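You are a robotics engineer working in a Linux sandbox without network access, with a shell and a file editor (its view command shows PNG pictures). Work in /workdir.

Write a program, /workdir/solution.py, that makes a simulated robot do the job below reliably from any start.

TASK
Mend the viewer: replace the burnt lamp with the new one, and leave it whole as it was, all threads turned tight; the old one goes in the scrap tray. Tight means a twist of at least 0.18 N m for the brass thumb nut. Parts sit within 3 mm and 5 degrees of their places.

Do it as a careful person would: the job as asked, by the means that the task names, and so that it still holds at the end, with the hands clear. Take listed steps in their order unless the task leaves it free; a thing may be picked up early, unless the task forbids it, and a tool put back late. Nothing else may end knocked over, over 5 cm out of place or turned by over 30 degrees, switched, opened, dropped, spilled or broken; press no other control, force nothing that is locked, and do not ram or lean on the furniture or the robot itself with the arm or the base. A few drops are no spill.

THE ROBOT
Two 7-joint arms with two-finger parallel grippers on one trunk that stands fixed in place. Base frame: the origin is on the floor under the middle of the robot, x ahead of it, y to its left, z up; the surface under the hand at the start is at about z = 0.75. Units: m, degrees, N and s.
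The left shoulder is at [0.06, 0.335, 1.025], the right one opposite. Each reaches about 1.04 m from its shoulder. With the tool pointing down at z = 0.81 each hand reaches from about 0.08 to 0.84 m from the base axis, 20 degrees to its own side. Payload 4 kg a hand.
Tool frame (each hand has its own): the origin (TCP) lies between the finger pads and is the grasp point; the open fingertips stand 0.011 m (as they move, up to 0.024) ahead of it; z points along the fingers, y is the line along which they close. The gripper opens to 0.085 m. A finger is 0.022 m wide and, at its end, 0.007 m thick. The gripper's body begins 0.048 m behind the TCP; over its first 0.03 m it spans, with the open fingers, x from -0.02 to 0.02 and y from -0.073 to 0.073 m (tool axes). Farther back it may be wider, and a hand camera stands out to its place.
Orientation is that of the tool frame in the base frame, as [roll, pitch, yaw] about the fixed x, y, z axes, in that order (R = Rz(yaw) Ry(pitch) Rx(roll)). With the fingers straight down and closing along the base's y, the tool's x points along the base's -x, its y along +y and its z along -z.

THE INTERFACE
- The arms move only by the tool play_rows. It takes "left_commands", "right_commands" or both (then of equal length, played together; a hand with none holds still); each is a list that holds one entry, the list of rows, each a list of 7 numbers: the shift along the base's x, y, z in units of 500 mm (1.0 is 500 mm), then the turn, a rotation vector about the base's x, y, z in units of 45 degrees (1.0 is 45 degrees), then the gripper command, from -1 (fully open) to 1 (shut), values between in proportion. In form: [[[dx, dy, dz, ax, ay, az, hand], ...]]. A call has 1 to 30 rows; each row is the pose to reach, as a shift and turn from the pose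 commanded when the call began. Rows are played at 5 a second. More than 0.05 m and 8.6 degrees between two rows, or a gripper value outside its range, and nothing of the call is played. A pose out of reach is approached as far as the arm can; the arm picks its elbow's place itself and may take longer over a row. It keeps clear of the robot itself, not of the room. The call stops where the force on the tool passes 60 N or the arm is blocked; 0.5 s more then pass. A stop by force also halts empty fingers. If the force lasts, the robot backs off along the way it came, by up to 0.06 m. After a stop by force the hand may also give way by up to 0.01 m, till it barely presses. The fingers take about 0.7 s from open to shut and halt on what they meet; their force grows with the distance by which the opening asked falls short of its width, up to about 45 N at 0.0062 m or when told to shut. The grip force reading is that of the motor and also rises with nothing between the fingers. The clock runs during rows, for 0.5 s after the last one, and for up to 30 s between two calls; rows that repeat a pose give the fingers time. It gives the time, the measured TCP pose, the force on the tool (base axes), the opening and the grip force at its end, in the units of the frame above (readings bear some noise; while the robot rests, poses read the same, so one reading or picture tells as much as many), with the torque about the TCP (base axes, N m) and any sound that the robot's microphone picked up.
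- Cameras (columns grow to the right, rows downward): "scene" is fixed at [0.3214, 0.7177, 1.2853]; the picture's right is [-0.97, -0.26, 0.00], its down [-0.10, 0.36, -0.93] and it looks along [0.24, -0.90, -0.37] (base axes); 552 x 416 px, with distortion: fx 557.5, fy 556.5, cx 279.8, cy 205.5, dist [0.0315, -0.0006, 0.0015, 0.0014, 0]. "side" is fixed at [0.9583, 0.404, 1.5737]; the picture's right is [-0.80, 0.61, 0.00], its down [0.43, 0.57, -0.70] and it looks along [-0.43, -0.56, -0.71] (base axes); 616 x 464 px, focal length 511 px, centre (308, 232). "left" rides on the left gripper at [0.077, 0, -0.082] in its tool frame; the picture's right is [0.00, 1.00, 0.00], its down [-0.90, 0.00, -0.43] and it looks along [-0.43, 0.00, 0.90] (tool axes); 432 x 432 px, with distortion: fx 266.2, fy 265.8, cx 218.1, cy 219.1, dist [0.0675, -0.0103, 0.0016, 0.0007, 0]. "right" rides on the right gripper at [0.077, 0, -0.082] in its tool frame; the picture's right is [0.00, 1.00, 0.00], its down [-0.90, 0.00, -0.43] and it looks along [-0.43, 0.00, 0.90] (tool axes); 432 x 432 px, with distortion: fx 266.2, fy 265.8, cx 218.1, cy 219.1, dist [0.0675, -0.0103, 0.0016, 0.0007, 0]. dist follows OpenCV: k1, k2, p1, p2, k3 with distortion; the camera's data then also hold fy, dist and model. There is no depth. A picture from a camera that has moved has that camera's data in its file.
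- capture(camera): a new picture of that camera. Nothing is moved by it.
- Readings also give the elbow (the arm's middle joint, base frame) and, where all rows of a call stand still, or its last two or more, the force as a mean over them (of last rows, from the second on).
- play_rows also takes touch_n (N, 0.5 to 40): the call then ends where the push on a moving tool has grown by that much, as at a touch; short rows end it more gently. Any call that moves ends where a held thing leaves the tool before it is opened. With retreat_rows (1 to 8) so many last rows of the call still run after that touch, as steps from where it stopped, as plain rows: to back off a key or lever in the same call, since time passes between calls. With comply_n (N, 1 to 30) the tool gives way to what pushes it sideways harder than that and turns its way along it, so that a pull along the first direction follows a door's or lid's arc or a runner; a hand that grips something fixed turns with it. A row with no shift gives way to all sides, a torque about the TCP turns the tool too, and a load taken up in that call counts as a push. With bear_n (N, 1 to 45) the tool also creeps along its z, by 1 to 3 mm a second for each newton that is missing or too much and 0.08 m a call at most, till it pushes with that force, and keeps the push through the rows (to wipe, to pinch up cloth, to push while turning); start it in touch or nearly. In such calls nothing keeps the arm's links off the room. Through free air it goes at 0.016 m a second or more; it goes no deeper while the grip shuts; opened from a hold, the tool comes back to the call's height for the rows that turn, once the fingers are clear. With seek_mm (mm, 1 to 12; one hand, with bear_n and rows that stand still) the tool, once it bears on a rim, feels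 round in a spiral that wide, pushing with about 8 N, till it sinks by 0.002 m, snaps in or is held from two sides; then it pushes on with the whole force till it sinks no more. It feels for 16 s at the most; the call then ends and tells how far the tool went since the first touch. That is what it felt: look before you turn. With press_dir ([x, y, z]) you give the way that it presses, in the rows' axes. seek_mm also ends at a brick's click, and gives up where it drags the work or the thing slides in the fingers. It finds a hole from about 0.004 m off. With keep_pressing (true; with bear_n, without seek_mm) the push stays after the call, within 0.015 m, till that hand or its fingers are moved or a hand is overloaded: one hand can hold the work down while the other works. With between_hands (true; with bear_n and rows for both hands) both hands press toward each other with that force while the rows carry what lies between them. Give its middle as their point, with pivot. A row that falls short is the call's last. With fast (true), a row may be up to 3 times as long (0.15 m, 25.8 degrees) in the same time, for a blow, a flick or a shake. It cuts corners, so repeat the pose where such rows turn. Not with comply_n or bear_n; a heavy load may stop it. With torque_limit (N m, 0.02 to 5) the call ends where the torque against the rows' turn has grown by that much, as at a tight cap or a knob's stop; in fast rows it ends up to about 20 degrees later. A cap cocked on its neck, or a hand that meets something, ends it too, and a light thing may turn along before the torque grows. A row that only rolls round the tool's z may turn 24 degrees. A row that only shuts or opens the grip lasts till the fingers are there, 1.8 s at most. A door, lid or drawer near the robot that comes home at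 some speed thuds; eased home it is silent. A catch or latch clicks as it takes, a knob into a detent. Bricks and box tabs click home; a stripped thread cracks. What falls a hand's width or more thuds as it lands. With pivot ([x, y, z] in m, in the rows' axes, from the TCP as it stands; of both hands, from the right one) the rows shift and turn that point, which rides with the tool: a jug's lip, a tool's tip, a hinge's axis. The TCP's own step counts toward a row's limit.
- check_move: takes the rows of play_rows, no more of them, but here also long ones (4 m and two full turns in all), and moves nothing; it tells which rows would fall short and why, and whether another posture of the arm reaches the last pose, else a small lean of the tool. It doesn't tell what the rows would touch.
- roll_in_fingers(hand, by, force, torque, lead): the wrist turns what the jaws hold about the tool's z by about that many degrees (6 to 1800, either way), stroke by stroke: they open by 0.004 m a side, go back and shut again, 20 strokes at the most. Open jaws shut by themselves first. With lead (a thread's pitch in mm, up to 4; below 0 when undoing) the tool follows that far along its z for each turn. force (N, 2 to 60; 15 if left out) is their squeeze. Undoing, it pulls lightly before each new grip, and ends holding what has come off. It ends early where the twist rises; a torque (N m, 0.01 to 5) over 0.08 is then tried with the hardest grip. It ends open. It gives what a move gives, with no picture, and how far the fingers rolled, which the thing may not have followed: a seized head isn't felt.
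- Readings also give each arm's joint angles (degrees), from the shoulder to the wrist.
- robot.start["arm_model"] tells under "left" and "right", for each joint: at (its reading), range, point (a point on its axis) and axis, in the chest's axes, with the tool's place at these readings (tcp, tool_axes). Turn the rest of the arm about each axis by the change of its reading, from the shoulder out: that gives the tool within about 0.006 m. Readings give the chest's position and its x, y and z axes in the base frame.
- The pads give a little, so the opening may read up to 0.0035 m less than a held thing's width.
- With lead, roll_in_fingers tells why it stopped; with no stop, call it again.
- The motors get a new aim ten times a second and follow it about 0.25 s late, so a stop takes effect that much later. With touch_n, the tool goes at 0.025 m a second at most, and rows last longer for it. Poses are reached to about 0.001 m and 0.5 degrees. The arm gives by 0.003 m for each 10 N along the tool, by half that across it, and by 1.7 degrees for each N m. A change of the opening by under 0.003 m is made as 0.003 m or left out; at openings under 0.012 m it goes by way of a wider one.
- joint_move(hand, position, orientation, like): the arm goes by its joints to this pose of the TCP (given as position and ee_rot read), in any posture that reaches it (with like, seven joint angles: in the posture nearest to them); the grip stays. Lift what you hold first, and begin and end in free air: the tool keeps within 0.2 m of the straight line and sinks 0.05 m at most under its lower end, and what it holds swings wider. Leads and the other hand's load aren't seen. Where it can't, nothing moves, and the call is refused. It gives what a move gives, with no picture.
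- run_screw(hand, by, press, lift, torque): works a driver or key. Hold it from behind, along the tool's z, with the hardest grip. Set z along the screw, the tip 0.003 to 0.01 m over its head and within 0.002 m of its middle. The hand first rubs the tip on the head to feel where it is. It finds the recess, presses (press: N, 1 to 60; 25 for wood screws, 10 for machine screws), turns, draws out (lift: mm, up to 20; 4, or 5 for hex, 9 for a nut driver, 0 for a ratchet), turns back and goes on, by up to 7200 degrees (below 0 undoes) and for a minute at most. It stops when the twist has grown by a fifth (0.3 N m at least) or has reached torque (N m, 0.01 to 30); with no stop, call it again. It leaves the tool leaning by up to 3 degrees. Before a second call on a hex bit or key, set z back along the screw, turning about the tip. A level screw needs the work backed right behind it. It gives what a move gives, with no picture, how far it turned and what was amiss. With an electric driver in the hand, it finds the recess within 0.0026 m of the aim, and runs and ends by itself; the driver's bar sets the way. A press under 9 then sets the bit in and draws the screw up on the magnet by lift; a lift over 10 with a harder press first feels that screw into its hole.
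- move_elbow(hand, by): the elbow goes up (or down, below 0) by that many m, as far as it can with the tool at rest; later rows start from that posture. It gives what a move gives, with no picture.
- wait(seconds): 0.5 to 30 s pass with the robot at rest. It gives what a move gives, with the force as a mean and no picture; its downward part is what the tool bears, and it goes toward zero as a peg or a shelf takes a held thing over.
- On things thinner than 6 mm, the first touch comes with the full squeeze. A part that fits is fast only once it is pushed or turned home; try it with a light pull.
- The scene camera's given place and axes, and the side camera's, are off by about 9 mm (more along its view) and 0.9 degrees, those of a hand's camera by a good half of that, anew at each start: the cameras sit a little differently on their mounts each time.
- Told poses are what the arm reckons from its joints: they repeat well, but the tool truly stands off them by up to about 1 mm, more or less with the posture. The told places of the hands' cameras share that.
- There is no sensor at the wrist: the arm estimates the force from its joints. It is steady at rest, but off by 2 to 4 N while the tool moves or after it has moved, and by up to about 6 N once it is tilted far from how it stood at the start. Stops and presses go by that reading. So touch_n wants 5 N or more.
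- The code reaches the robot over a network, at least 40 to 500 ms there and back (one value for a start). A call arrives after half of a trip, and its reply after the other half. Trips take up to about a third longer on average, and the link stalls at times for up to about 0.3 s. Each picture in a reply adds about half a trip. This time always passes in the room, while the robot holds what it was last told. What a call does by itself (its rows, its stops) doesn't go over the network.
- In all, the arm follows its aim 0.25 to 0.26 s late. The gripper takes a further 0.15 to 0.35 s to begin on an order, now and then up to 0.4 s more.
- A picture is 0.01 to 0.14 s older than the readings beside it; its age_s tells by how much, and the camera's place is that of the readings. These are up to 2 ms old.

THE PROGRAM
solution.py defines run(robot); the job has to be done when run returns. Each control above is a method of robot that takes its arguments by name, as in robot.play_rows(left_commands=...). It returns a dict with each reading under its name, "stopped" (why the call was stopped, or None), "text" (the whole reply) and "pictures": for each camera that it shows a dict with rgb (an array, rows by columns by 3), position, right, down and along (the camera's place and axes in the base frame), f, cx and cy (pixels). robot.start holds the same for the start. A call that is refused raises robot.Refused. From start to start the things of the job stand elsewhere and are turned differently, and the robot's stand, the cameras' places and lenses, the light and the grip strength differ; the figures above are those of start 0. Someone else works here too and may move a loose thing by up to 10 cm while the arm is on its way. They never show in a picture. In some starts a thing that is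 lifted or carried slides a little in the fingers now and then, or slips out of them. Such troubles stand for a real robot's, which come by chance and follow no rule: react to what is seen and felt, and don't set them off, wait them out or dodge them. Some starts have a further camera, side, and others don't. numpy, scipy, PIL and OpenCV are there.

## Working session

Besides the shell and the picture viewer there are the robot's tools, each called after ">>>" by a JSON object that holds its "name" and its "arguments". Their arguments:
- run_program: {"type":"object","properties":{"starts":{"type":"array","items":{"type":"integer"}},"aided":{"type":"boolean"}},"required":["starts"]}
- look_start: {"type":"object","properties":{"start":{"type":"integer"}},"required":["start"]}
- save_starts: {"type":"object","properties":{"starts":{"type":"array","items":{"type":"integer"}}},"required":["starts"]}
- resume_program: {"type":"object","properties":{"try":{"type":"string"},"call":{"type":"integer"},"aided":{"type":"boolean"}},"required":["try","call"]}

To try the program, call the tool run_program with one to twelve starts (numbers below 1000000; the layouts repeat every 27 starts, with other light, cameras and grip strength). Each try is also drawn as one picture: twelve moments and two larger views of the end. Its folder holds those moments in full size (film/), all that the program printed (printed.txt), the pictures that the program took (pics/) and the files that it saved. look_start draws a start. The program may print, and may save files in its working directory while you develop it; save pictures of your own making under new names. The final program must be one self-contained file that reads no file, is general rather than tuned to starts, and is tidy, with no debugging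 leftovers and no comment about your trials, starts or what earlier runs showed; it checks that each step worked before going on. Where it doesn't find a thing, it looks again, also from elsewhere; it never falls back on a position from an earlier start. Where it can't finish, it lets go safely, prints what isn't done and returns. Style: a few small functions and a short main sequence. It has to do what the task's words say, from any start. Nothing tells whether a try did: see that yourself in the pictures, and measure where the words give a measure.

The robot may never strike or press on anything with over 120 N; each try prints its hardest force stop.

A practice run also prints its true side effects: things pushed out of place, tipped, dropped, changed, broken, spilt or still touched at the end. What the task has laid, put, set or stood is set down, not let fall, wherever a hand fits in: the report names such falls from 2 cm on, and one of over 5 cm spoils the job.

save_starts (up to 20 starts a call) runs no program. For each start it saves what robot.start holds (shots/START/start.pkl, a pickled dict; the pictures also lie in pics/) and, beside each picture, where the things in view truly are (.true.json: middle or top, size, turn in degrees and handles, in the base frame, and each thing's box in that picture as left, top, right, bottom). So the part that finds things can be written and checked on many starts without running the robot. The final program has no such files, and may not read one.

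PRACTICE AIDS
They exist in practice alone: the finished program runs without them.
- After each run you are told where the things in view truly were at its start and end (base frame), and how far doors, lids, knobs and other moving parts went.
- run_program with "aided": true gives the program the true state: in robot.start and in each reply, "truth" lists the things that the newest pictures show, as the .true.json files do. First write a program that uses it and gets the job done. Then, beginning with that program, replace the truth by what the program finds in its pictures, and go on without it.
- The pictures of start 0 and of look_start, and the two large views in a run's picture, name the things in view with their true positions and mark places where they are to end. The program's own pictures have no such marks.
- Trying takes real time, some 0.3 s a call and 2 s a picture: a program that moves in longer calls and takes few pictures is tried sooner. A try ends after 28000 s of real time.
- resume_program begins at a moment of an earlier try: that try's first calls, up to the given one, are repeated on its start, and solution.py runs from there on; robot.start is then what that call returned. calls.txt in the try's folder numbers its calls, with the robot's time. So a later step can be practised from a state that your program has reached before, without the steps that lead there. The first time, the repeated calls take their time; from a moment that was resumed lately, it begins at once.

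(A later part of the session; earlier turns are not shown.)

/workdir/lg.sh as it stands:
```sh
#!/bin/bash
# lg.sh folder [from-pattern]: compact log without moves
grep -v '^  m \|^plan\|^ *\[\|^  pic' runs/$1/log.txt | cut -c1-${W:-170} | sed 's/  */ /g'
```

```bash
cd /workdir; for s in 66 67 71; do echo "#### $s"; W=200 ./lg.sh 015_start$s | grep -n -A28 'INJECT\|!! mishap' | head -60; done
```

```text
#### 66
12:INJECT nut [0.4751, 0.1675, 0.9391] 0.0
13:!! mishap the part slipped out of the fingers
14-search nut None [(0.56, [0.493, 0.001, 0.897]), (0.54, [0.626, 0.471, 0.765])]
15-FIT close nut 0.34 [ 0.4911 -0.0077 0.912 ] tilt 180.0 moved [0. 0. 0.] err [ 0.1 1.3 15.5] tilt 0 dyaw 0.0
16-FIT close nut 0.17 [0.6272 0.4724 0.765 ] tilt 90.0 moved [0. 0. 0.] err [-256.3 -3.4 0. ] tilt 90 dyaw 0.0
17-search nut 0.54 [(0.51, [0.841, -0.126, 0.765]), (0.5, [0.496, -0.008, 0.897]), (0.31, [0.628, 0.487, 0.765]), (0.24, [0.683, 0.466, 0.765])]
18-FIT close nut 0.30 [ 0.8401 -0.1473 0.765 ] tilt 90.0 moved [0. 0. 0.] err [ 341.7 -136.8 -124. ] tilt 0 dyaw 0.0
19-FIT close nut 0.34 [ 0.4911 -0.0079 0.912 ] tilt 180.0 moved [0. 0. 0.] err [ 0.1 1.1 15.5] tilt 0 dyaw 0.0
20-FIT close nut 0.20 [0.6439 0.5163 0.765 ] tilt 90.0 moved [0. 0. 0.] err [-247.8 32.9 0. ] tilt 90 dyaw 0.0
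21-search nut 0.42 [(0.39, [0.49, -0.008, 0.897]), (0.31, [0.685, 0.466, 0.765]), (0.25, [0.626, 0.502, 0.765])]
22-FIT close nut 0.35 [ 0.4911 -0.008 0.912 ] tilt 180.0 moved [0. 0. 0.] err [ 0.1 1. 15.5] tilt 0 dyaw 0.0
23-FIT close nut 0.25 [0.6815 0.4733 0.765 ] tilt 90.0 moved [0. 0. 0.] err [-217. -2.7 0. ] tilt 90 dyaw 0.0
24-FIT close nut 0.27 [0.6705 0.5152 0.765 ] tilt 90.0 moved [0. 0. 0.] err [-222. 31.9 0. ] tilt 90 dyaw 0.0
25-search nut 0.64 [(0.58, [0.501, -0.008, 0.897]), (0.38, [0.894, 0.468, 0.765]), (0.33, [0.852, -0.154, 0.765]), (0.3, [0.681, 0.485, 0.765]), (0.29, [0.843, -0.032, 0.765]), (0.28, [0.626, 0.469, 0.76
26-FIT close nut 0.34 [ 0.4916 -0.0078 0.912 ] tilt 180.0 moved [0. 0. 0.] err [ 0.6 1.2 15.5] tilt 0 dyaw 0.0
27-FIT close nut 0.48 [0.8894 0.4842 0.765 ] tilt 90.0 moved [0. 0. 0.] err [-0.7 0.7 0. ] tilt 90 dyaw 0.0
28-FIT close nut 0.29 [ 0.8229 -0.1416 0.765 ] tilt 90.0 moved [0. 0. 0.] err [ 339.4 -133.5 -124. ] tilt 0 dyaw 0.0
29-== nut aside
30:!! mishap there is no room to take the nut
31-search nut None [(0.64, [0.891, 0.485, 0.765])]
32-FIT close nut 0.39 [0.8927 0.466 0.765 ] tilt 90.0 moved [0. 0. 0.] err [-0.3 -2.8 0. ] tilt 90 dyaw 0.0
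33-search nut 0.54 [(0.56, [0.496, -0.008, 0.897]), (0.52, [0.84, -0.126, 0.765]), (0.29, [0.628, 0.487, 0.765]), (0.24, [0.683, 0.466, 0.765])]
34-FIT close nut 0.33 [ 0.4912 -0.008 0.912 ] tilt 180.0 moved [0. 0. 0.] err [ 0.2 1. 15.5] tilt 0 dyaw 0.0
35-FIT close nut 0.28 [ 0.8249 -0.1379 0.765 ] tilt 90.0 moved [0. 0. 0.] err [ 340.1 -133.1 -124. ] tilt 0 dyaw 0.0
36-FIT close nut 0.26 [0.6309 0.5126 0.765 ] tilt 90.0 moved [0. 0. 0.] err [-256.7 29.9 0. ] tilt 90 dyaw 0.0
37-search nut 0.42 [(0.4, [0.49, -0.008, 0.897]), (0.31, [0.671, 0.474, 0.765]), (0.19, [0.625, 0.491, 0.765])]
38-FIT close nut 0.32 [ 0.4911 -0.0079 0.912 ] tilt 180.0 moved [0. 0. 0.] err [ 0.1 1.1 15.5] tilt 0 dyaw 0.0
39-FIT close nut 0.29 [0.6832 0.5039 0.765 ] tilt 90.0 moved [0. 0. 0.] err [-214.9 25.5 0. ] tilt 90 dyaw 0.0
40-FIT close nut 0.27 [0.6313 0.5132 0.765 ] tilt 90.0 moved [0. 0. 0.] err [-256.2 30.5 0. ] tilt 90 dyaw 0.0
41-search nut 0.64 [(0.58, [0.501, -0.008, 0.897]), (0.41, [0.893, 0.469, 0.765]), (0.33, [0.853, -0.154, 0.765]), (0.31, [0.681, 0.487, 0.765]), (0.29, [0.843, -0.032, 0.765]), (0.28, [0.62, 0.482, 0.76
42-FIT close nut 0.34 [ 0.4915 -0.008 0.912 ] tilt 180.0 moved [0. 0. 0.] err [ 0.5 1. 15.5] tilt 0 dyaw 0.0
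43-FIT close nut 0.36 [0.8919 0.4646 0.765 ] tilt 90.0 moved [0. 0. 0.] err [ 0.4 -3.9 0. ] tilt 90 dyaw 0.0
44-FIT close nut 0.28 [ 0.8281 -0.1308 0.765 ] tilt 90.0 moved [0. 0. 0.] err [ 342.4 -127. -124. ] tilt 0 dyaw 0.0
45-== nut aside
46:!! mishap there is no room to take the nut
47-search nut None [(0.48, [0.895, 0.469, 0.765])]
48-FIT close nut 0.39 [0.8937 0.4646 0.765 ] tilt 90.0 moved [0. 0. 0.] err [ 1.1 -4.1 0. ] tilt 90 dyaw 0.0
49-search nut 0.54 [(0.55, [0.496, -0.008, 0.897]), (0.51, [0.84, -0.127, 0.765]), (0.3, [0.628, 0.487, 0.765]), (0.27, [0.689, 0.472, 0.765]), (0.0, [0.428, -0.011, 0.765])]
50-FIT close nut 0.34 [ 0.4915 -0.0081 0.912 ] tilt 180.0 moved [0. 0. 0.] err [ 0.5 0.9 15.5] tilt 0 dyaw 0.0
51-FIT close nut 0.29 [ 0.8236 -0.1391 0.765 ] tilt 90.0 moved [0. 0. 0.] err [ 338.7 -134.5 -124. ] tilt 0 dyaw 0.0
52-FIT close nut 0.27 [0.628 0.5101 0.765 ] tilt 90.0 moved [0. 0. 0.] err [-258. 28.5 0. ] tilt 90 dyaw 0.0
53-search nut 0.42 [(0.39, [0.49, -0.008, 0.897]), (0.31, [0.684, 0.466, 0.765]), (0.2, [0.623, 0.489, 0.765])]
54-FIT close nut 0.34 [ 0.4914 -0.0081 0.912 ] tilt 180.0 moved [0. 0. 0.] err [ 0.4 0.9 15.5] tilt 0 dyaw 0.0
55-FIT close nut 0.28 [0.6829 0.4651 0.765 ] tilt 90.0 moved [0. 0. 0.] err [-215.1 -8.2 0. ] tilt 90 dyaw 0.0
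56-FIT close nut 0.26 [0.6298 0.5116 0.765 ] tilt 90.0 moved [0. 0. 0.] err [-255.8 30.4 0. ] tilt 90 dyaw 0.0
57-search nut 0.64 [(0.55, [0.501, -0.008, 0.897]), (0.43, [0.89, 0.469, 0.765]), (0.33, [0.854, -0.153, 0.765]), (0.32, [0.626, 0.478, 0.765]), (0.29, [0.681, 0.484, 0.765]), (0.29, [0.844, -0.031, 0.76
58-FIT close nut 0.33 [ 0.4915 -0.0081 0.912 ] tilt 180.0 moved [0. 0. 0.] err [ 0.5 0.9 15.5] tilt 0 dyaw 0.0
59-FIT close nut 0.36 [0.8915 0.4642 0.765 ] tilt 90.0 moved [0. 0. 0.] err [-0.3 -4.3 0. ] tilt 90 dyaw 0.0
60-FIT close nut 0.23 [ 0.8403 -0.1493 0.765 ] tilt 90.0 moved [0. 0. 0.] err [ 343.2 -136. -124. ] tilt 0 dyaw 0.0
61-== nut aside
62:!! mishap there is no room to take the nut
63-search nut None [(0.37, [0.892, 0.464, 0.765])]
64-FIT close nut 0.48 [0.8901 0.4841 0.765 ] tilt 90.0 moved [0. 0. 0.] err [-0.2 0.6 0. ] tilt 90 dyaw 0.0
65-search nut 0.54 [(0.54, [0.496, -0.008, 0.897]), (0.52, [0.84, -0.126, 0.765]), (0.3, [0.628, 0.486, 0.765]), (0.26, [0.682, 0.467, 0.765])]
66-FIT close nut 0.35 [ 0.4911 -0.0078 0.912 ] tilt 180.0 moved [0. 0. 0.] err [ 0.1 1.2 15.5] tilt 0 dyaw 0.0
67-FIT close nut 0.27 [ 0.8402 -0.1475 0.765 ] tilt 90.0 moved [0. 0. 0.] err [ 341.8 -137.1 -124. ] tilt 0 dyaw 0.0
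68-FIT close nut 0.24 [0.627 0.4697 0.765 ] tilt 90.0 moved [0. 0. 0.] err [-256.5 -6.5 0. ] tilt 90 dyaw 0.0
69-search nut 0.42 [(0.4, [0.49, -0.008, 0.897]), (0.3, [0.686, 0.467, 0.765]), (0.23, [0.626, 0.502, 0.765])]
70-FIT close nut 0.33 [ 0.4908 -0.0079 0.912 ] tilt 180.0 moved [0. 0. 0.] err [-0.2 1.1 15.5] tilt 0 dyaw 0.0
71-FIT close nut 0.25 [0.6817 0.473 0.765 ] tilt 90.0 moved [0. 0. 0.] err [-216.8 -2.9 0. ] tilt 90 dyaw 0.0
#### 67
22:INJECT bridge [0.465, 0.0096, 0.8371] 0.0
23:!! mishap the part slipped out of the fingers
24-search bridge None [(0.79, [0.519, 0.005, 0.75]), (0.11, [0.319, 0.285, 0.768]), (0.1, [0.244, -0.079, 0.768]), (0.1, [0.237, 0.092, 0.75]), (0.08, [0.237, 0.132, 0.75]), (0.06, [0.22, 0.335, 0.768])]
25-FIT close bridge 0.75 [0.5183 0.0055 0.75 ] tilt 0.0 moved [0. 0. 0.] err [0.3 1.5 0. ] tilt 0 dyaw 0.0
26-== sleeve aside
27-FIT confirm sleeve 0.67 [0.5986 0.0551 0.82 ] tilt 0.0 moved [0. 0. 0.] err [0.6 1.1 0. ] tilt 0 dyaw 0.0
28-hold sleeve 70 zero 0.71 best 0.71 [0. 0.]
29-FIT held sleeve 0.00 [0.4502 0.1449 0.7721] tilt 0.1 moved [0. 0. 0.] err [0.1 0.9 0.1] tilt 0 dyaw 0.0
30-FIT confirm sleeve 0.70 [0.4495 0.1448 0.75 ] tilt 0.0 moved [-1.1 0.1 0. ] err [-0.5 0.8 0. ] tilt 0 dyaw 0.0
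31-== sleeve aside
32-FIT confirm sleeve 0.66 [ 0.6721 -0.0644 0.82 ] tilt 0.0 moved [0. 0. 0.] err [0.1 0.6 0. ] tilt 0 dyaw 0.0
33:INJECT sleeve [0.4815, -0.0785, 0.8194] 0.0
34:!! mishap the part slipped out of the fingers
35-search sleeve None [(0.62, [0.502, -0.106, 0.76]), (0.37, [0.364, 0.198, 0.76]), (0.27, [0.234, -0.141, 0.76]), (0.18, [0.649, -0.076, 0.76]), (0.13, [0.239, 0.101, 0.76]), (0.03, [0.27, 0.271, 0.76])
36-FIT close sleeve 0.60 [ 0.5011 -0.106 0.76 ] tilt 90.0 moved [0. 0. 0.] err [0.8 1. 0. ] tilt 90 dyaw 0.0
37-== sleeve aside
38-FIT confirm sleeve 0.49 [ 0.5008 -0.1062 0.76 ] tilt 90.0 moved [-0.3 -0.2 0. ] err [0.6 0.7 0. ] tilt 90 dyaw 0.0
39-hold sleeve 74 zero 0.50 best 0.50 [0. 0.]
40-FIT held sleeve 0.00 [ 0.4432 -0.0829 0.7815] tilt 90.2 moved [0. 0. 0.] err [-0. 0.7 -1.6] tilt 90 dyaw 0.0
41-FIT confirm sleeve 0.65 [ 0.4438 -0.0814 0.76 ] tilt 90.0 moved [0.9 1.2 0. ] err [0.3 1. 0. ] tilt 90 dyaw 0.0
42-== sleeve aside
43-FIT confirm sleeve 0.67 [ 0.4438 -0.0816 0.76 ] tilt 90.0 moved [ 0. -0.2 0. ] err [0.5 1. 0. ] tilt 90 dyaw 0.0
44-hold sleeve 84 zero 0.85 best 0.85 [0. 0.]
45-FIT held sleeve 0.00 [ 0.4434 -0.0827 0.7816] tilt 90.1 moved [0. 0. 0.] err [ 0.2 0.9 -0.5] tilt 90 dyaw 0.0
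46-FIT confirm sleeve 0.69 [ 0.442 -0.085 0.76 ] tilt 90.0 moved [-0.9 -2.1 0. ] err [-0.3 1.5 0. ] tilt 90 dyaw 0.0
47-== sleeve aside
48-FIT confirm sleeve 0.70 [ 0.4419 -0.0848 0.76 ] tilt 90.0 moved [-0.1 0.1 0. ] err [-0.3 1.9 0. ] tilt 90 dyaw 0.0
49-hold sleeve 86 zero 0.85 best 0.85 [0. 0.]
50-FIT held sleeve 0.00 [ 0.4429 -0.0831 0.7815] tilt 90.1 moved [0. 0. 0.] err [-1.3 1.5 -0.6] tilt 90 dyaw 0.0
51-FIT confirm sleeve 0.66 [ 0.4453 -0.0801 0.76 ] tilt 90.0 moved [1.9 2.6 0. ] err [-0.1 1.4 0. ] tilt 90 dyaw 0.0
52-== sleeve aside
53-FIT confirm sleeve 0.68 [ 0.4455 -0.0801 0.76 ] tilt 90.0 moved [0.2 0. 0. ] err [0.2 1.5 0. ] tilt 90 dyaw 0.0
54-hold sleeve 72 zero 0.76 best 0.76 [0. 0.]
55-FIT held sleeve 0.00 [ 0.4434 -0.0829 0.7816] tilt 90.1 moved [0. 0. 0.] err [0.1 0.8 0.5] tilt 90 dyaw 0.0
56-FIT confirm sleeve 0.72 [ 0.443 -0.0823 0.76 ] tilt 90.0 moved [-0.2 0.5 0. ] err [-0.3 1.3 0. ] tilt 90 dyaw 0.0
57-== sleeve aside
58-FIT confirm sleeve 0.70 [ 0.4428 -0.0821 0.76 ] tilt 90.0 moved [-0.2 0.2 0. ] err [-0.5 1.4 0. ] tilt 90 dyaw 0.0
59-hold sleeve 77 zero 0.79 best 0.79 [0. 0.]
60-FIT held sleeve 0.00 [ 0.4423 -0.0822 0.7815] tilt 90.1 moved [0. 0. 0.] err [-0.9 1.5 -0.6] tilt 90 dyaw 0.0
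61-FIT confirm sleeve 0.66 [ 0.444 -0.0826 0.76 ] tilt 90.0 moved [1.1 0.4 0. ] err [-0.5 0.7 0. ] tilt 90 dyaw 0.0
62-== sleeve aside
#### 71
32:INJECT sleeve [0.5548, -0.1256, 0.8171] 0.0
33:!! mishap the part slipped out of the fingers
34-search sleeve None [(0.68, [0.554, -0.131, 0.76]), (0.51, [0.861, 0.085, 0.75]), (0.35, [0.446, 0.132, 0.76]), (0.18, [0.244, -0.004, 0.76]), (0.1, [0.775, -0.054, 0.76]), (0.08, [0.788, -0.03, 0.76])
35-FIT close sleeve 0.50 [ 0.5543 -0.1316 0.76 ] tilt 90.0 moved [0. 0. 0.] err [-0.3 0.4 0. ] tilt 90 dyaw 0.0
36-== sleeve aside
37-FIT confirm sleeve 0.61 [ 0.5548 -0.1312 0.76 ] tilt 90.0 moved [0.5 0.4 0. ] err [0.3 0.8 0. ] tilt 90 dyaw 0.0
38-hold sleeve 77 zero 0.82 best 0.82 [0. 0.]
39-FIT held sleeve 0.00 [ 0.5249 -0.1795 0.782 ] tilt 90.3 moved [0. 0. 0.] err [-0.1 1.5 -0.1] tilt 90 dyaw 0.0
40-FIT confirm sleeve 0.65 [ 0.526 -0.1806 0.76 ] tilt 90.0 moved [ 1. -0.6 0. ] err [-0.3 0.4 0. ] tilt 90 dyaw 0.0
41-== sleeve aside
42-FIT confirm sleeve 0.63 [ 0.5262 -0.1805 0.76 ] tilt 90.0 moved [0.2 0. 0. ] err [0. 0.5 0. ] tilt 90 dyaw 0.0
43-hold sleeve 75 zero 0.74 best 0.74 [0. 0.]
44-FIT held sleeve 0.00 [ 0.525 -0.1799 0.7819] tilt 90.2 moved [0. 0. 0.] err [-1. 1.1 -0.2] tilt 90 dyaw 0.0
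45-FIT confirm sleeve 0.58 [ 0.5262 -0.1798 0.76 ] tilt 90.0 moved [ 0.6 -0.3 0. ] err [-0.2 0.1 0. ] tilt 90 dyaw 0.0
46-== sleeve aside
47-FIT confirm sleeve 0.59 [ 0.5263 -0.1799 0.76 ] tilt 90.0 moved [ 0.1 -0.1 0. ] err [-0.1 0.1 0. ] tilt 90 dyaw 0.0
48-hold sleeve 76 zero 0.75 best 0.75 [0. 0.]
49-FIT held sleeve 0.00 [ 0.5247 -0.1797 0.7822] tilt 90.3 moved [0. 0. 0.] err [-0.3 1.3 0.1] tilt 90 dyaw 0.0
50-FIT confirm sleeve 0.61 [ 0.5259 -0.1807 0.76 ] tilt 90.0 moved [ 1.1 -0.4 0. ] err [0.6 0.3 0. ] tilt 90 dyaw 0.0
51-== sleeve aside
52-FIT confirm sleeve 0.61 [ 0.526 -0.1806 0.76 ] tilt 90.0 moved [0.2 0.1 0. ] err [0.6 0.3 0. ] tilt 90 dyaw 0.0
53-hold sleeve 74 zero 0.80 best 0.80 [0. 0.]
54-FIT held sleeve 0.00 [ 0.5248 -0.1802 0.7823] tilt 90.3 moved [0. 0. 0.] err [-0.2 0.8 0.2] tilt 90 dyaw 0.0
55-FIT confirm sleeve 0.62 [ 0.5263 -0.1794 0.76 ] tilt 90.0 moved [ 1.1 -0.1 0. ] err [-0.1 0.6 0. ] tilt 90 dyaw 0.0
56-== sleeve aside
57-FIT confirm sleeve 0.56 [ 0.5263 -0.1794 0.76 ] tilt 90.0 moved [ 0. -0. 0.] err [-0.1 0.6 0. ] tilt 90 dyaw 0.0
58-hold sleeve 84 zero 0.77 best 0.77 [0. 0.]
59-FIT held sleeve 0.00 [ 0.5248 -0.1801 0.7824] tilt 90.4 moved [0. 0. 0.] err [-0.2 0.9 0.3] tilt 90 dyaw 0.0
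60-FIT confirm sleeve 0.66 [ 0.5256 -0.1797 0.76 ] tilt 90.0 moved [ 0.7 -0.4 0. ] err [0.3 0.3 0. ] tilt 90 dyaw 0.0
61-== sleeve aside
```

```bash
cd /workdir; grep -A22 'INJECT sleeve' runs/015_start71/log.txt | cut -c1-230 | tail -14; echo; for s in 69 70; do echo "#### $s"; W=200 ./lg.sh 015_start$s | grep -A9 'INJECT\|!! mishap the part' | head -70; done
```

```text
  m t450.4 [ 0.5539 -0.1062  0.874 ] y206 l0.0 e0.0 err [0.1 0.3 0.3] r[ 0.3 -0.2  0.1] F[ 0.4 -0.2 -0.5] gap 0.0852  
  pic 31 call 172
FIT close sleeve 0.50 [ 0.5543 -0.1316  0.76  ] tilt 90.0 moved [0. 0. 0.] err [-0.3  0.4  0. ] tilt 90 dyaw 0.0
== sleeve aside
plan sleeve aside (np.float64(8.242607232913512), np.float64(91.22926773596325), 0, Grip(tip=array([0.    , 0.    , 0.0163]), cant=np.float64(-90.0), side=np.float64(-270.0)))
  m t456.8 [ 0.5536 -0.0996  0.82  ] y91 l0.0 e0.0 err [-0.4  0.5  0.2] r[-0.1 -0.  -0. ] F[1.4 1.1 2. ] gap 0.0852  
  pic 32 call 174
FIT confirm sleeve 0.61 [ 0.5548 -0.1312  0.76  ] tilt 90.0 moved [0.5 0.4 0. ] err [0.3 0.8 0. ] tilt 90 dyaw 0.0
plan sleeve aside (np.float64(8.01349914945442), np.float64(91.13638980761904), 0, Grip(tip=array([0.    , 0.    , 0.0163]), cant=np.float64(-90.0), side=np.float64(-270.0)))
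  m t459.3 [ 0.5541 -0.0992  0.82  ] y91 l0.0 e0.0 err [-0.2  0.1  0. ] r[-0.1 -0.   0.3] F[0.1 0.9 1.4] gap 0.0336  
  m t462.8 [ 0.5541 -0.0992  0.76  ] y91 l0.0 e0.0 err [0.4 0.3 0.1] r[-0.1 -0.   0.3] F[0.4 0.2 2.2] gap 0.0336 {'touch_n': 10} 
  m t464.7 [ 0.5541 -0.0992  0.76  ] y91 l0.0 e0.0 err [0.3 0.3 0.1] r[-0.1 -0.   0.3] F[0.5 0.1 1.7] gap 0.0192  
  pic 33 call 178
  m t467.1 [ 0.5541 -0.0992  0.782 ] y91 l0.0 e0.0 err [-0.   0.8  0.7] r[-0.1 -0.   0.3] F[ 0.   1.1 -1.2] gap 0.0192  

#### 69
INJECT nut [0.7235, 0.2658, 0.8312] 0.0
!! mishap the part slipped out of the fingers
search nut None [(0.9, [0.759, 0.236, 0.75]), (0.48, [0.825, -0.003, 0.765]), (0.35, [0.622, 0.474, 0.765]), (0.24, [0.677, 0.488, 0.765])]
FIT close nut 0.82 [0.7591 0.2354 0.75 ] tilt 0.0 moved [0. 0. 0.] err [1.1 0.4 0.5] tilt 0 dyaw 0.0
== bridge aside
FIT confirm bridge 0.68 [0.6377 0.201 0.87 ] tilt 0.0 moved [0. 0. 0.] err [0.7 1. 0. ] tilt 0 dyaw -0.0
hold bridge 139 zero 0.71 best 0.71 [0. 0.]
FIT held bridge 0.00 [0.4807 0.2053 0.7811] tilt 0.2 moved [0. 0. 0.] err [1.6 0.3 1.1] tilt 0 dyaw -0.0
FIT confirm bridge 0.73 [0.4795 0.2056 0.75 ] tilt 0.0 moved [-0.6 0. 0. ] err [0.5 0.6 0. ] tilt 0 dyaw -0.1
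== sleeve aside
FIT confirm sleeve 0.62 [0.601 0.2604 0.82 ] tilt 0.0 moved [0. 0. 0.] err [1. 0.4 0. ] tilt 0 dyaw 0.0
--
INJECT diffuser [0.5976, 0.2402, 0.9439] 0.0
!! mishap the part slipped out of the fingers
search diffuser None [(0.83, [0.537, 0.211, 0.777]), (0.34, [0.363, 0.19, 0.777]), (0.34, [0.844, 0.267, 0.777]), (0.3, [0.449, 0.107, 0.777]), (0.24, [0.822, 0.093, 0.777]), (0.11, [0.514, -0.035, 0.
FIT close diffuser 0.77 [0.5516 0.1779 0.777 ] tilt 90.0 moved [0. 0. 0.] err [ 1.1 1.2 -0. ] tilt 90 dyaw 0.0
== diffuser aside
!! mishap there is no room to take the diffuser
search diffuser None [(0.8, [0.552, 0.178, 0.777]), (0.3, [0.671, -0.118, 0.777]), (0.3, [0.365, 0.181, 0.777]), (0.24, [0.44, 0.106, 0.777]), (0.23, [0.655, 0.495, 0.777]), (0.06, [0.249, 0.439, 0.75
FIT close diffuser 0.87 [0.5367 0.2103 0.777 ] tilt 90.0 moved [0. 0. 0.] err [1.2 1. 0. ] tilt 90 dyaw 0.0
== diffuser aside
!! mishap there is no room to take the diffuser
search diffuser None [(0.84, [0.552, 0.178, 0.777]), (0.32, [0.363, 0.184, 0.777]), (0.26, [0.448, 0.113, 0.777]), (0.19, [0.656, 0.49, 0.786]), (0.05, [0.248, 0.444, 0.75]), (0.03, [0.496, 0.015, 0.7
#### 70
INJECT nut [0.5898, 0.0817, 0.8597] 0.0
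!! mishap the part slipped out of the fingers
search nut None [(0.84, [0.49, 0.156, 0.75]), (0.29, [0.576, 0.425, 0.765])]
FIT close nut 0.79 [0.4887 0.1566 0.765 ] tilt 180.0 moved [0. 0. 0.] err [0.7 0.6 0.5] tilt 180 dyaw 0.0
== nut aside
!! mishap there is no room to take the nut
search nut None [(0.9, [0.49, 0.156, 0.75]), (0.34, [0.579, 0.433, 0.765]), (0.32, [0.579, 0.442, 0.765]), (0.28, [0.634, 0.415, 0.765]), (0.28, [0.636, 0.44, 0.765])]
FIT close nut 0.81 [0.4887 0.1562 0.75 ] tilt 0.0 moved [0. 0. 0.] err [0.7 0.2 0.5] tilt 180 dyaw 0.0
== nut aside
FIT confirm nut 0.51 [0.4886 0.157 0.75 ] tilt 0.0 moved [-0. 0.8 0. ] err [0.6 1. 0.5] tilt 180 dyaw 0.0
hold nut 56 zero 0.85 best 0.85 [0. 0.]
--
INJECT bridge [0.4342, -0.008, 0.8767] 0.0
!! mishap the part slipped out of the fingers
search bridge None [(0.82, [0.447, 0.002, 0.75]), (0.12, [0.334, 0.265, 0.75]), (0.09, [0.198, -0.051, 0.75]), (0.09, [0.196, 0.193, 0.75]), (0.09, [0.196, 0.119, 0.75]), (0.07, [0.189, 0.338, 0.768])
FIT close bridge 0.72 [0.4458 0.0023 0.75 ] tilt 0.0 moved [0. 0. 0.] 
== bridge aside
FIT confirm bridge 0.72 [0.4456 0.0026 0.75 ] tilt 0.0 moved [-0.2 0.3 0. ] 
hold bridge 130 zero 0.68 best 0.68 [0. 0.]
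FIT confirm bridge 0.76 [ 0.3897 -0.1092 0.75 ] tilt 0.0 moved [-0.5 0.5 0. ] 
== sleeve aside
FIT confirm sleeve 0.66 [0.4432 0.114 0.82 ] tilt 0.0 moved [0. 0. 0.] 
hold sleeve 51 zero 0.74 best 0.74 [0. 0.]
--
INJECT sleeve [0.4999, -0.0659, 0.8826] 0.0
!! mishap the part slipped out of the fingers
search sleeve None [(0.64, [0.512, -0.042, 0.76]), (0.32, [0.383, 0.206, 0.76]), (0.2, [0.362, 0.226, 0.76]), (0.14, [0.191, 0.282, 0.76]), (0.13, [0.198, -0.145, 0.76]), (0.02, [0.473, 0.011, 0.76])]
FIT close sleeve 0.55 [ 0.5117 -0.0413 0.76 ] tilt 90.0 moved [0. 0. 0.] 
== sleeve aside
FIT confirm sleeve 0.69 [ 0.5115 -0.0413 0.76 ] tilt 90.0 moved [-0.2 0.1 0. ] 
hold sleeve 78 zero 0.63 best 0.63 [0. 0.]
FIT confirm sleeve 0.65 [ 0.5261 -0.1244 0.75 ] tilt 0.0 moved [0.7 0.4 0. ] 
== plate aside
FIT confirm plate 0.66 [0.4878 0.0602 0.808 ] tilt 0.0 moved [0. 0. 0.] 
hold plate 96 zero 0.89 best 0.89 [0. 0.]
--
INJECT burnt lamp [0.5728, -0.0115, 0.9468] 0.0
!! mishap the part slipped out of the fingers
search burnt lamp None [(0.6, [0.7, 0.23, 0.765]), (0.17, [0.837, -0.033, 0.765]), (0.14, [0.202, 0.185, 0.765]), (0.13, [0.83, 0.05, 0.765]), (0.13, [0.879, 0.127, 0.765]), (0.12, [0.468, 0.293, 0.76
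FIT close burnt lamp 0.53 [0.6927 0.2556 0.765 ] tilt 90.0 moved [0. 0. 0.] 
== burnt lamp aside
!! mishap there is no room to take the burnt lamp
search burnt lamp None [(0.57, [0.696, 0.244, 0.75]), (0.26, [0.844, 0.142, 0.765]), (0.19, [0.498, 0.433, 0.75]), (0.12, [0.823, -0.033, 0.765]), (0.11, [0.476, 0.058, 0.793]), (0.09, [0.7, 0.447, 0.
FIT close burnt lamp 0.53 [0.6991 0.2302 0.765 ] tilt 90.0 moved [0. 0. 0.] 
== burnt lamp aside
!! mishap there is no room to take the burnt lamp
search burnt lamp None [(0.55, [0.697, 0.245, 0.75]), (0.23, [0.841, 0.131, 0.75]), (0.2, [0.533, 0.409, 0.765]), (0.14, [0.846, -0.07, 0.765]), (0.11, [0.58, 0.431, 0.765]), (0.09, [0.7, 0.419, 0.765
```

```bash
cd /workdir; for d in runs/01[0-5]_*; do [ -f $d/log.txt ] || continue; grep -v '^plan\|^ *\[\|^  pic' $d/log.txt | awk -v d=$d '/^==/{step=$0} /^  m /{pm=m; m=$0} /INJECT/{inj=1} /mishap the part slipped/{ if(!inj){print d, step, "|", substr(m,1,50); want=1}; inj=0} /^FIT close/{if(want){print "     ", $0; want=0}}' | sed 's/  */ /g' | cut -c1-170; done
```

```text
runs/013_start27 == plate into its place | m t576.5 [0.42 0. 1.08] y159 l12.0 e0.0 err [ 
 FIT close base 0.86 [ 0.4835 -0.0103 0.75 ] tilt 0.0 moved [0. 0. 0.] err [ 1.5 -0.3 -0.5] tilt 0 dyaw 0.4
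runs/013_start53 == plate into its place | m t583.9 [0.42 0.22 1.08] y171 l12.0 e0.0 err [ 
 FIT close base 0.68 [ 0.5975 -0.0589 0.75 ] tilt 0.0 moved [0. 0. 0.] err [-0.5 0.1 -0.5] tilt 0 dyaw -0.3
runs/014_start57 == bridge aside | m t349.8 [0.5607 0.024 0.959 ] y195 l0.0 e0.0 e
 FIT close bridge 0.74 [0.5607 0.024 0.87 ] tilt 0.0 moved [ 0.5 -0.7 0. ] err [-0.3 0. 0. ] tilt 0 dyaw -0.0
runs/014_start61 == burnt lamp into the tray | m t460.8 [0.5522 0.0667 0.893 ] y151 l0.0 e0.0 e
 FIT close burnt lamp 0.22 [0.5472 0.0715 0.787 ] tilt 90.0 moved [0. 0. 0.] err [36.5 52.1 0. ] tilt 90 dyaw 0.0
runs/014_start63 == plate aside | m t400.0 [0.6271 0.1278 0.92 ] y136 l0.0 e0.0 e
 FIT close plate 0.73 [0.6271 0.1278 0.808 ] tilt 0.0 moved [ 0.2 -0.3 0. ] err [ 1.1 -0.2 0. ] tilt 0 dyaw 0.6
runs/014_start64 == nut into its place | m t818.0 [0.5125 0.0029 0.931 ] y114 l-0.0 e0.0 
 FIT close nut 0.77 [ 0.5251 -0.1208 0.765 ] tilt 180.0 moved [0. 0. 0.] err [1.1 1.2 0.5] tilt 180 dyaw 0.0
runs/015_start73 == nut aside | m t335.2 [ 0.48 -0.185 0.8119] y180 l0.0 e0.
 FIT close nut 0.80 [ 0.5278 -0.1655 0.765 ] tilt 180.0 moved [0. 0. 0.] err [-0.2 1.5 0.5] tilt 180 dyaw 0.0
runs/015_start73 == plate into its place | m t1003.2 [ 0.4733 -0.0833 0.928 ] y124 l0.0 e0
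 FIT close plate 0.69 [0.5262 0.1376 0.75 ] tilt 0.0 moved [0. 0. 0.] err [-0.8 1.6 0. ] tilt 0 dyaw 0.2
```

```bash
cd /workdir; for s in 68 72; do echo "#### $s"; W=180 ./lg.sh 015_start$s | grep -B1 -A3 'INJECT\|!! mishap' | grep -v '^hold\|^FIT held' | head -75; done
```

```text
#### 68
FIT confirm nut 0.64 [0.7189 0.1031 0.882 ] tilt 0.0 moved [0. 0. 0.] err [-0.1 0.1 0.5] tilt 0 dyaw 0.0
INJECT nut [0.7197, 0.1951, 0.8368] 0.0
!! mishap the part slipped out of the fingers
search nut None [(0.64, [0.656, -0.009, 0.897]), (0.44, [0.652, 0.189, 0.765]), (0.39, [0.684, 0.47, 0.765])]
FIT close nut 0.35 [ 0.6506 -0.0183 0.912 ] tilt 180.0 moved [0. 0. 0.] err [-0.4 0.7 15.5] tilt 0 dyaw 0.0
FIT close nut 0.59 [0.6569 0.189 0.7642] tilt 78.5 moved [-1.4 -1.2 -0.8] err [1.6 0.3 0.7] tilt 90 dyaw 0.0
--
FIT confirm bridge 0.69 [0.6846 0.0422 0.87 ] tilt 0.0 moved [0. 0. 0.] err [-0.4 0.2 0. ] tilt 0 dyaw -0.3
INJECT bridge [0.5974, 0.0787, 0.8981] 0.0
!! mishap the part slipped out of the fingers
search bridge None [(0.77, [0.594, 0.084, 0.75]), (0.18, [0.733, 0.014, 0.768]), (0.18, [0.329, -0.067, 0.768]), (0.07, [0.203, -0.071, 0.768]), (0.05, [0.682, -0.05, 0.768]), (0.0
FIT close bridge 0.71 [0.5938 0.0831 0.75 ] tilt 0.0 moved [0. 0. 0.] err [-0.2 0.1 0. ] tilt 0 dyaw -0.4
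== bridge aside
--
FIT confirm sleeve 0.68 [ 0.6505 -0.0189 0.82 ] tilt 0.0 moved [0. 0. 0.] err [-0.5 0.1 0. ] tilt 0 dyaw 0.0
INJECT sleeve [0.651, -0.0178, 0.9358] 0.0
!! mishap the part slipped out of the fingers
search sleeve None [(1.0, [0.651, -0.019, 0.82]), (0.58, [0.651, -0.019, 0.82]), (0.41, [0.384, -0.209, 0.76]), (0.41, [0.536, 0.252, 0.75]), (0.19, [0.41, 0.274, 0.75]), (0.17, [0
FIT close sleeve 0.69 [ 0.6508 -0.0187 0.82 ] tilt 0.0 moved [ 0.3 -0.1 0. ] err [-0.2 0.3 0. ] tilt 0 dyaw 0.0
== sleeve aside
--
FIT confirm plate 0.74 [0.6852 0.042 0.808 ] tilt 0.0 moved [0. 0. 0.] err [ 0.2 -0. 0. ] tilt 0 dyaw -0.4
INJECT plate [0.6109, 0.0399, 0.9372] 0.0
!! mishap the part slipped out of the fingers
search plate None [(0.75, [0.562, 0.088, 0.75]), (0.16, [0.878, 0.159, 0.75]), (0.15, [0.638, 0.085, 0.75]), (0.05, [0.45, 0.125, 0.75])]
FIT close plate 0.79 [0.5622 0.087 0.7603] tilt 11.6 moved [-1.3 -0.2 10.3] err [-0.7 -0.4 0.2] tilt 12 dyaw 0.0
== plate aside
--
FIT confirm diffuser 0.81 [0.6849 0.0419 0.772 ] tilt 0.0 moved [0. 0. 0.] err [-1.1 -0.1 0. ] tilt 0 dyaw 0.0
INJECT diffuser [0.6852, 0.0429, 0.8622] 0.0
!! mishap the part slipped out of the fingers
search diffuser None [(1.0, [0.685, 0.042, 0.772]), (0.55, [0.897, -0.187, 0.777]), (0.51, [0.684, 0.043, 0.75]), (0.35, [0.381, 0.061, 0.777]), (0.3, [0.468, -0.017, 0.777]), (0.1
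FIT close diffuser 0.87 [0.6851 0.0423 0.772 ] tilt 0.0 moved [ 0.5 -0.2 0. ] err [0.1 0.3 0. ] tilt 0 dyaw 0.0
== diffuser aside
--
FIT confirm diffuser 0.83 [0.6591 0.3093 0.75 ] tilt 0.0 moved [-0.4 0.1 0. ] err [-0.9 0.3 0. ] tilt 0 dyaw 0.0
INJECT diffuser [0.6742, 0.1566, 0.9066] 0.0
!! mishap the part slipped out of the fingers
search diffuser None [(0.81, [0.725, 0.196, 0.75]), (0.35, [0.381, 0.069, 0.777]), (0.2, [0.891, -0.105, 0.777]), (0.17, [0.857, -0.021, 0.777]), (0.15, [0.845, 0.19, 0.777]), (0.1
FIT close diffuser 0.73 [0.7249 0.1964 0.75 ] tilt 0.0 moved [0. 0. 0.] err [-0.1 0.4 -0. ] tilt 0 dyaw 0.0
== diffuser into its place
FIT confirm diffuser 0.00 [0.725 0.1904 0.75 ] tilt 0.0 moved [ 0.1 -6. 0. ] err [-80. 0.4 -0. ] tilt 0 dyaw 0.0
!! mishap the diffuser is not where it should be
search diffuser None [(0.5, [0.804, 0.19, 0.75]), (0.32, [0.386, 0.072, 0.777]), (0.27, [0.68, 0.066, 0.777]), (0.23, [0.844, 0.191, 0.777]), (0.16, [0.859, 0.004, 0.777]), (0.12, 
FIT close diffuser 0.88 [0.8042 0.1904 0.75 ] tilt 0.0 moved [0. 0. 0.] err [-0.8 0.4 0. ] tilt 0 dyaw 0.0
== diffuser into its place
--
FIT confirm nut 0.01 [0.5228 0.0087 0.75 ] tilt 0.0 moved [-2.6 -1. 0. ] err [23.8 -6.3 0.5] tilt 0 dyaw 0.0
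!! mishap the nut is not where it should be
search nut None [(0.91, [0.498, 0.015, 0.75]), (0.84, [0.631, 0.202, 0.75])]
FIT close nut 0.78 [0.4987 0.0152 0.75 ] tilt 0.0 moved [0. 0. 0.] err [-0.3 0.2 0.5] tilt 0 dyaw 0.0
== nut into its place
--
FIT confirm nut 0.21 [0.6333 0.2111 0.75 ] tilt 0.0 moved [-1.2 1.9 0. ] err [2.3 8.1 0.5] tilt 180 dyaw 0.0
!! mishap the nut is not where it should be
search nut None [(0.9, [0.631, 0.203, 0.75]), (0.68, [0.651, -0.022, 0.912]), (0.32, [0.681, 0.479, 0.765]), (0.31, [0.625, 0.476, 0.765])]
FIT close nut 0.81 [0.6307 0.2033 0.765 ] tilt 180.0 moved [0. 0. 0.] err [-0.3 0.3 0.5] tilt 180 dyaw 0.0
== nut aside
#### 72
FIT confirm nut 0.68 [0.5914 0.0103 0.882 ] tilt 0.0 moved [0. 0. 0.] err [-0.6 0.3 0.5] tilt 0 dyaw 0.0
INJECT nut [0.5603, -0.0622, 0.8771] 0.0
!! mishap the part slipped out of the fingers
search nut None [(0.91, [0.561, -0.048, 0.75]), (0.31, [0.542, 0.141, 0.897])]
FIT close nut 0.85 [ 0.5607 -0.0476 0.75 ] tilt 0.0 moved [0. 0. 0.] err [-0.3 0.4 0.5] tilt 0 dyaw 0.0
== nut aside
--
FIT confirm diffuser 0.83 [0.5696 0.3253 0.75 ] tilt 0.0 moved [-0.1 0.1 0. ] err [-0.4 0.3 0. ] tilt 0 dyaw 0.0
INJECT diffuser [0.5649, 0.1986, 0.9263] 0.0
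!! mishap the part slipped out of the fingers
search diffuser None [(0.68, [0.57, 0.235, 0.75]), (0.34, [0.337, 0.145, 0.777]), (0.31, [0.664, 0.295, 0.777]), (0.3, [0.73, 0.5, 0.777]), (0.24, [0.333, -0.092, 0.777]), (0.18, [
FIT close diffuser 0.76 [0.5695 0.2358 0.75 ] tilt 0.0 moved [0. 0. 0.] err [-0.5 -0.2 0. ] tilt 0 dyaw 0.0
== diffuser into its place
--
FIT confirm base 0.74 [0.5601 0.0716 0.75 ] tilt 0.0 moved [ 0.2 -1. 0. ] err [ 0.1 -0.4 -0.5] tilt 0 dyaw -0.1
INJECT sleeve [0.529, 0.1353, 0.9586] 0.0
!! mishap the part slipped out of the fingers
search sleeve None [(1.0, [0.528, 0.135, 0.82]), (0.58, [0.528, 0.135, 0.82]), (0.42, [0.337, 0.059, 0.76]), (0.41, [0.619, 0.0, 0.76]), (0.39, [0.337, -0.09, 0.76]), (0.25, [0.34,
FIT close sleeve 0.64 [0.5284 0.135 0.82 ] tilt 0.0 moved [0.1 0.2 0. ] err [-0.6 0. 0. ] tilt 0 dyaw 0.0
== bridge into its place
--
FIT confirm base 0.68 [0.5599 0.0726 0.75 ] tilt 0.0 moved [-0.1 0.1 0. ] err [-0.1 0.6 -0.5] tilt 0 dyaw 0.0
INJECT bridge [0.5271, 0.1038, 0.9694] 0.0
!! mishap the part slipped out of the fingers
search bridge None [(0.54, [0.459, 0.16, 0.768]), (0.15, [0.339, 0.004, 0.75]), (0.1, [0.341, 0.074, 0.75]), (0.03, [0.259, 0.413, 0.768]), (0.03, [0.319, -0.074, 0.768]), (0.02, [
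FIT close bridge 0.31 [0.464 0.1592 0.768 ] tilt 90.0 moved [0. 0. 0.] err [ -6.9 1.2 -10. ] tilt 106 dyaw 0.9
search bridge 0.54 [(0.28, [0.46, 0.157, 0.768]), (0.08, [0.342, -0.026, 0.75]), (0.06, [0.342, 0.077, 0.75]), (0.05, [0.336, -0.121, 0.768]), (0.01, [0.264, 0.351, 0.768]), (0.0, 
--
FIT confirm bridge 0.28 [0.4701 0.1607 0.7757] tilt 90.0 moved [5. 2.4 0. ] err [-0.4 1. -2.3] tilt 106 dyaw 4.1
!! mishap the bridge is not where it should be
search bridge None [(0.67, [0.461, 0.157, 0.768]), (0.13, [0.312, 0.413, 0.768]), (0.11, [0.34, -0.036, 0.75]), (0.09, [0.356, 0.323, 0.768]), (0.06, [0.275, -0.08, 0.768]), (0.05,
FIT close bridge 0.35 [0.4687 0.1618 0.768 ] tilt 90.0 moved [0. 0. 0.] err [ -2.2 3.6 -10. ] tilt 106 dyaw 1.3
search bridge 0.54 [(0.29, [0.46, 0.157, 0.768]), (0.08, [0.341, -0.12, 0.75]), (0.05, [0.36, -0.015, 0.768]), (0.05, [0.328, 0.078, 0.75]), (0.02, [0.29, 0.274, 0.75]), (0.0, [0.2
--
FIT confirm bridge 0.28 [0.4706 0.1605 0.7731] tilt 99.1 moved [ 1.4 -0.8 0. ] err [ 0.2 1.9 -9.7] tilt 106 dyaw 1.8
!! mishap the bridge is not where it should be
search bridge None [(0.66, [0.46, 0.157, 0.768]), (0.11, [0.34, -0.035, 0.75]), (0.08, [0.357, 0.327, 0.768]), (0.05, [0.263, -0.079, 0.768]), (0.05, [0.211, -0.123, 0.75]), (0.03,
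FIT close bridge 0.42 [0.466 0.1616 0.768 ] tilt 90.0 moved [0. 0. 0.] err [ -5.1 4. -10. ] tilt 106 dyaw 0.3
search bridge 0.54 [(0.27, [0.46, 0.158, 0.768]), (0.06, [0.342, 0.076, 0.75]), (0.06, [0.281, -0.112, 0.768]), (0.05, [0.357, -0.013, 0.768]), (0.0, [0.238, 0.491, 0.768]), (0.0, 
--
FIT confirm bridge 0.14 [0.4668 0.1602 0.768 ] tilt 90.0 moved [ 0.8 -1.4 0. ] err [ -4.3 2.5 -10. ] tilt 106 dyaw 0.5
!! mishap the bridge is not where it should be
search bridge None [(0.67, [0.461, 0.157, 0.768]), (0.12, [0.34, -0.031, 0.75]), (0.11, [0.357, 0.197, 0.768]), (0.08, [0.356, 0.328, 0.768]), (0.04, [0.282, 0.406, 0.768]), (0.02,
FIT close bridge 0.33 [0.4636 0.1558 0.768 ] tilt 90.0 moved [0. 0. 0.] err [ -7.3 -2.2 -10. ] tilt 106 dyaw 1.0
search bridge 0.54 [(0.31, [0.46, 0.169, 0.768]), (0.08, [0.341, -0.108, 0.75]), (0.06, [0.343, 0.058, 0.768]), (0.06, [0.359, -0.013, 0.768]), (0.01, [0.259, 0.321, 0.768]), (0.0,
--
FIT confirm bridge 0.23 [0.6597 0.2653 0.768 ] tilt 90.0 moved [0.9 0. 0. ] err [11.7 0.2 0. ] tilt 91 dyaw 0.2
!! mishap the bridge is not where it should be
search bridge None [(0.66, [0.646, 0.265, 0.768]), (0.11, [0.347, 0.157, 0.75]), (0.05, [0.361, 0.23, 0.768]), (0.05, [0.29, 0.132, 0.768]), (0.04, [0.327, 0.522, 0.768]), (0.0, [0
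FIT close bridge 0.58 [0.647 0.2653 0.768 ] tilt 90.0 moved [0. 0. 0.] err [-1. 0.4 -0. ] tilt 91 dyaw -0.2
== bridge aside
--
FIT confirm nut 0.79 [ 0.51 -0.0945 0.75 ] tilt 0.0 moved [0.2 0.4 0. ] err [-0. 0.5 0.5] tilt 0 dyaw 0.0
!! mishap the arm was stopped
FIT confirm nut 0.78 [ 0.5403 -0.111 0.75 ] tilt 0.0 moved [-0.4 -0.8 0. ] err [-0.7 -0. 0.5] tilt 0 dyaw 0.0
--
!! mishap the arm was stopped
== nut into its place
FIT confirm nut 0.77 [0.494 0.2497 0.75 ] tilt 0.0 moved [-0.4 -0.1 0. ] err [-1. 0.7 0.5] tilt 0 dyaw 0.0
--
shift 1.4
!! mishap the base is not where it should be
search base None [(0.7, [0.549, 0.057, 0.75])]
FIT close base 0.56 [0.5492 0.0565 0.75 ] tilt 0.0 moved [0. 0. 0.] err [-0.8 -0.5 -0.5] tilt 0 dyaw -0.1
```

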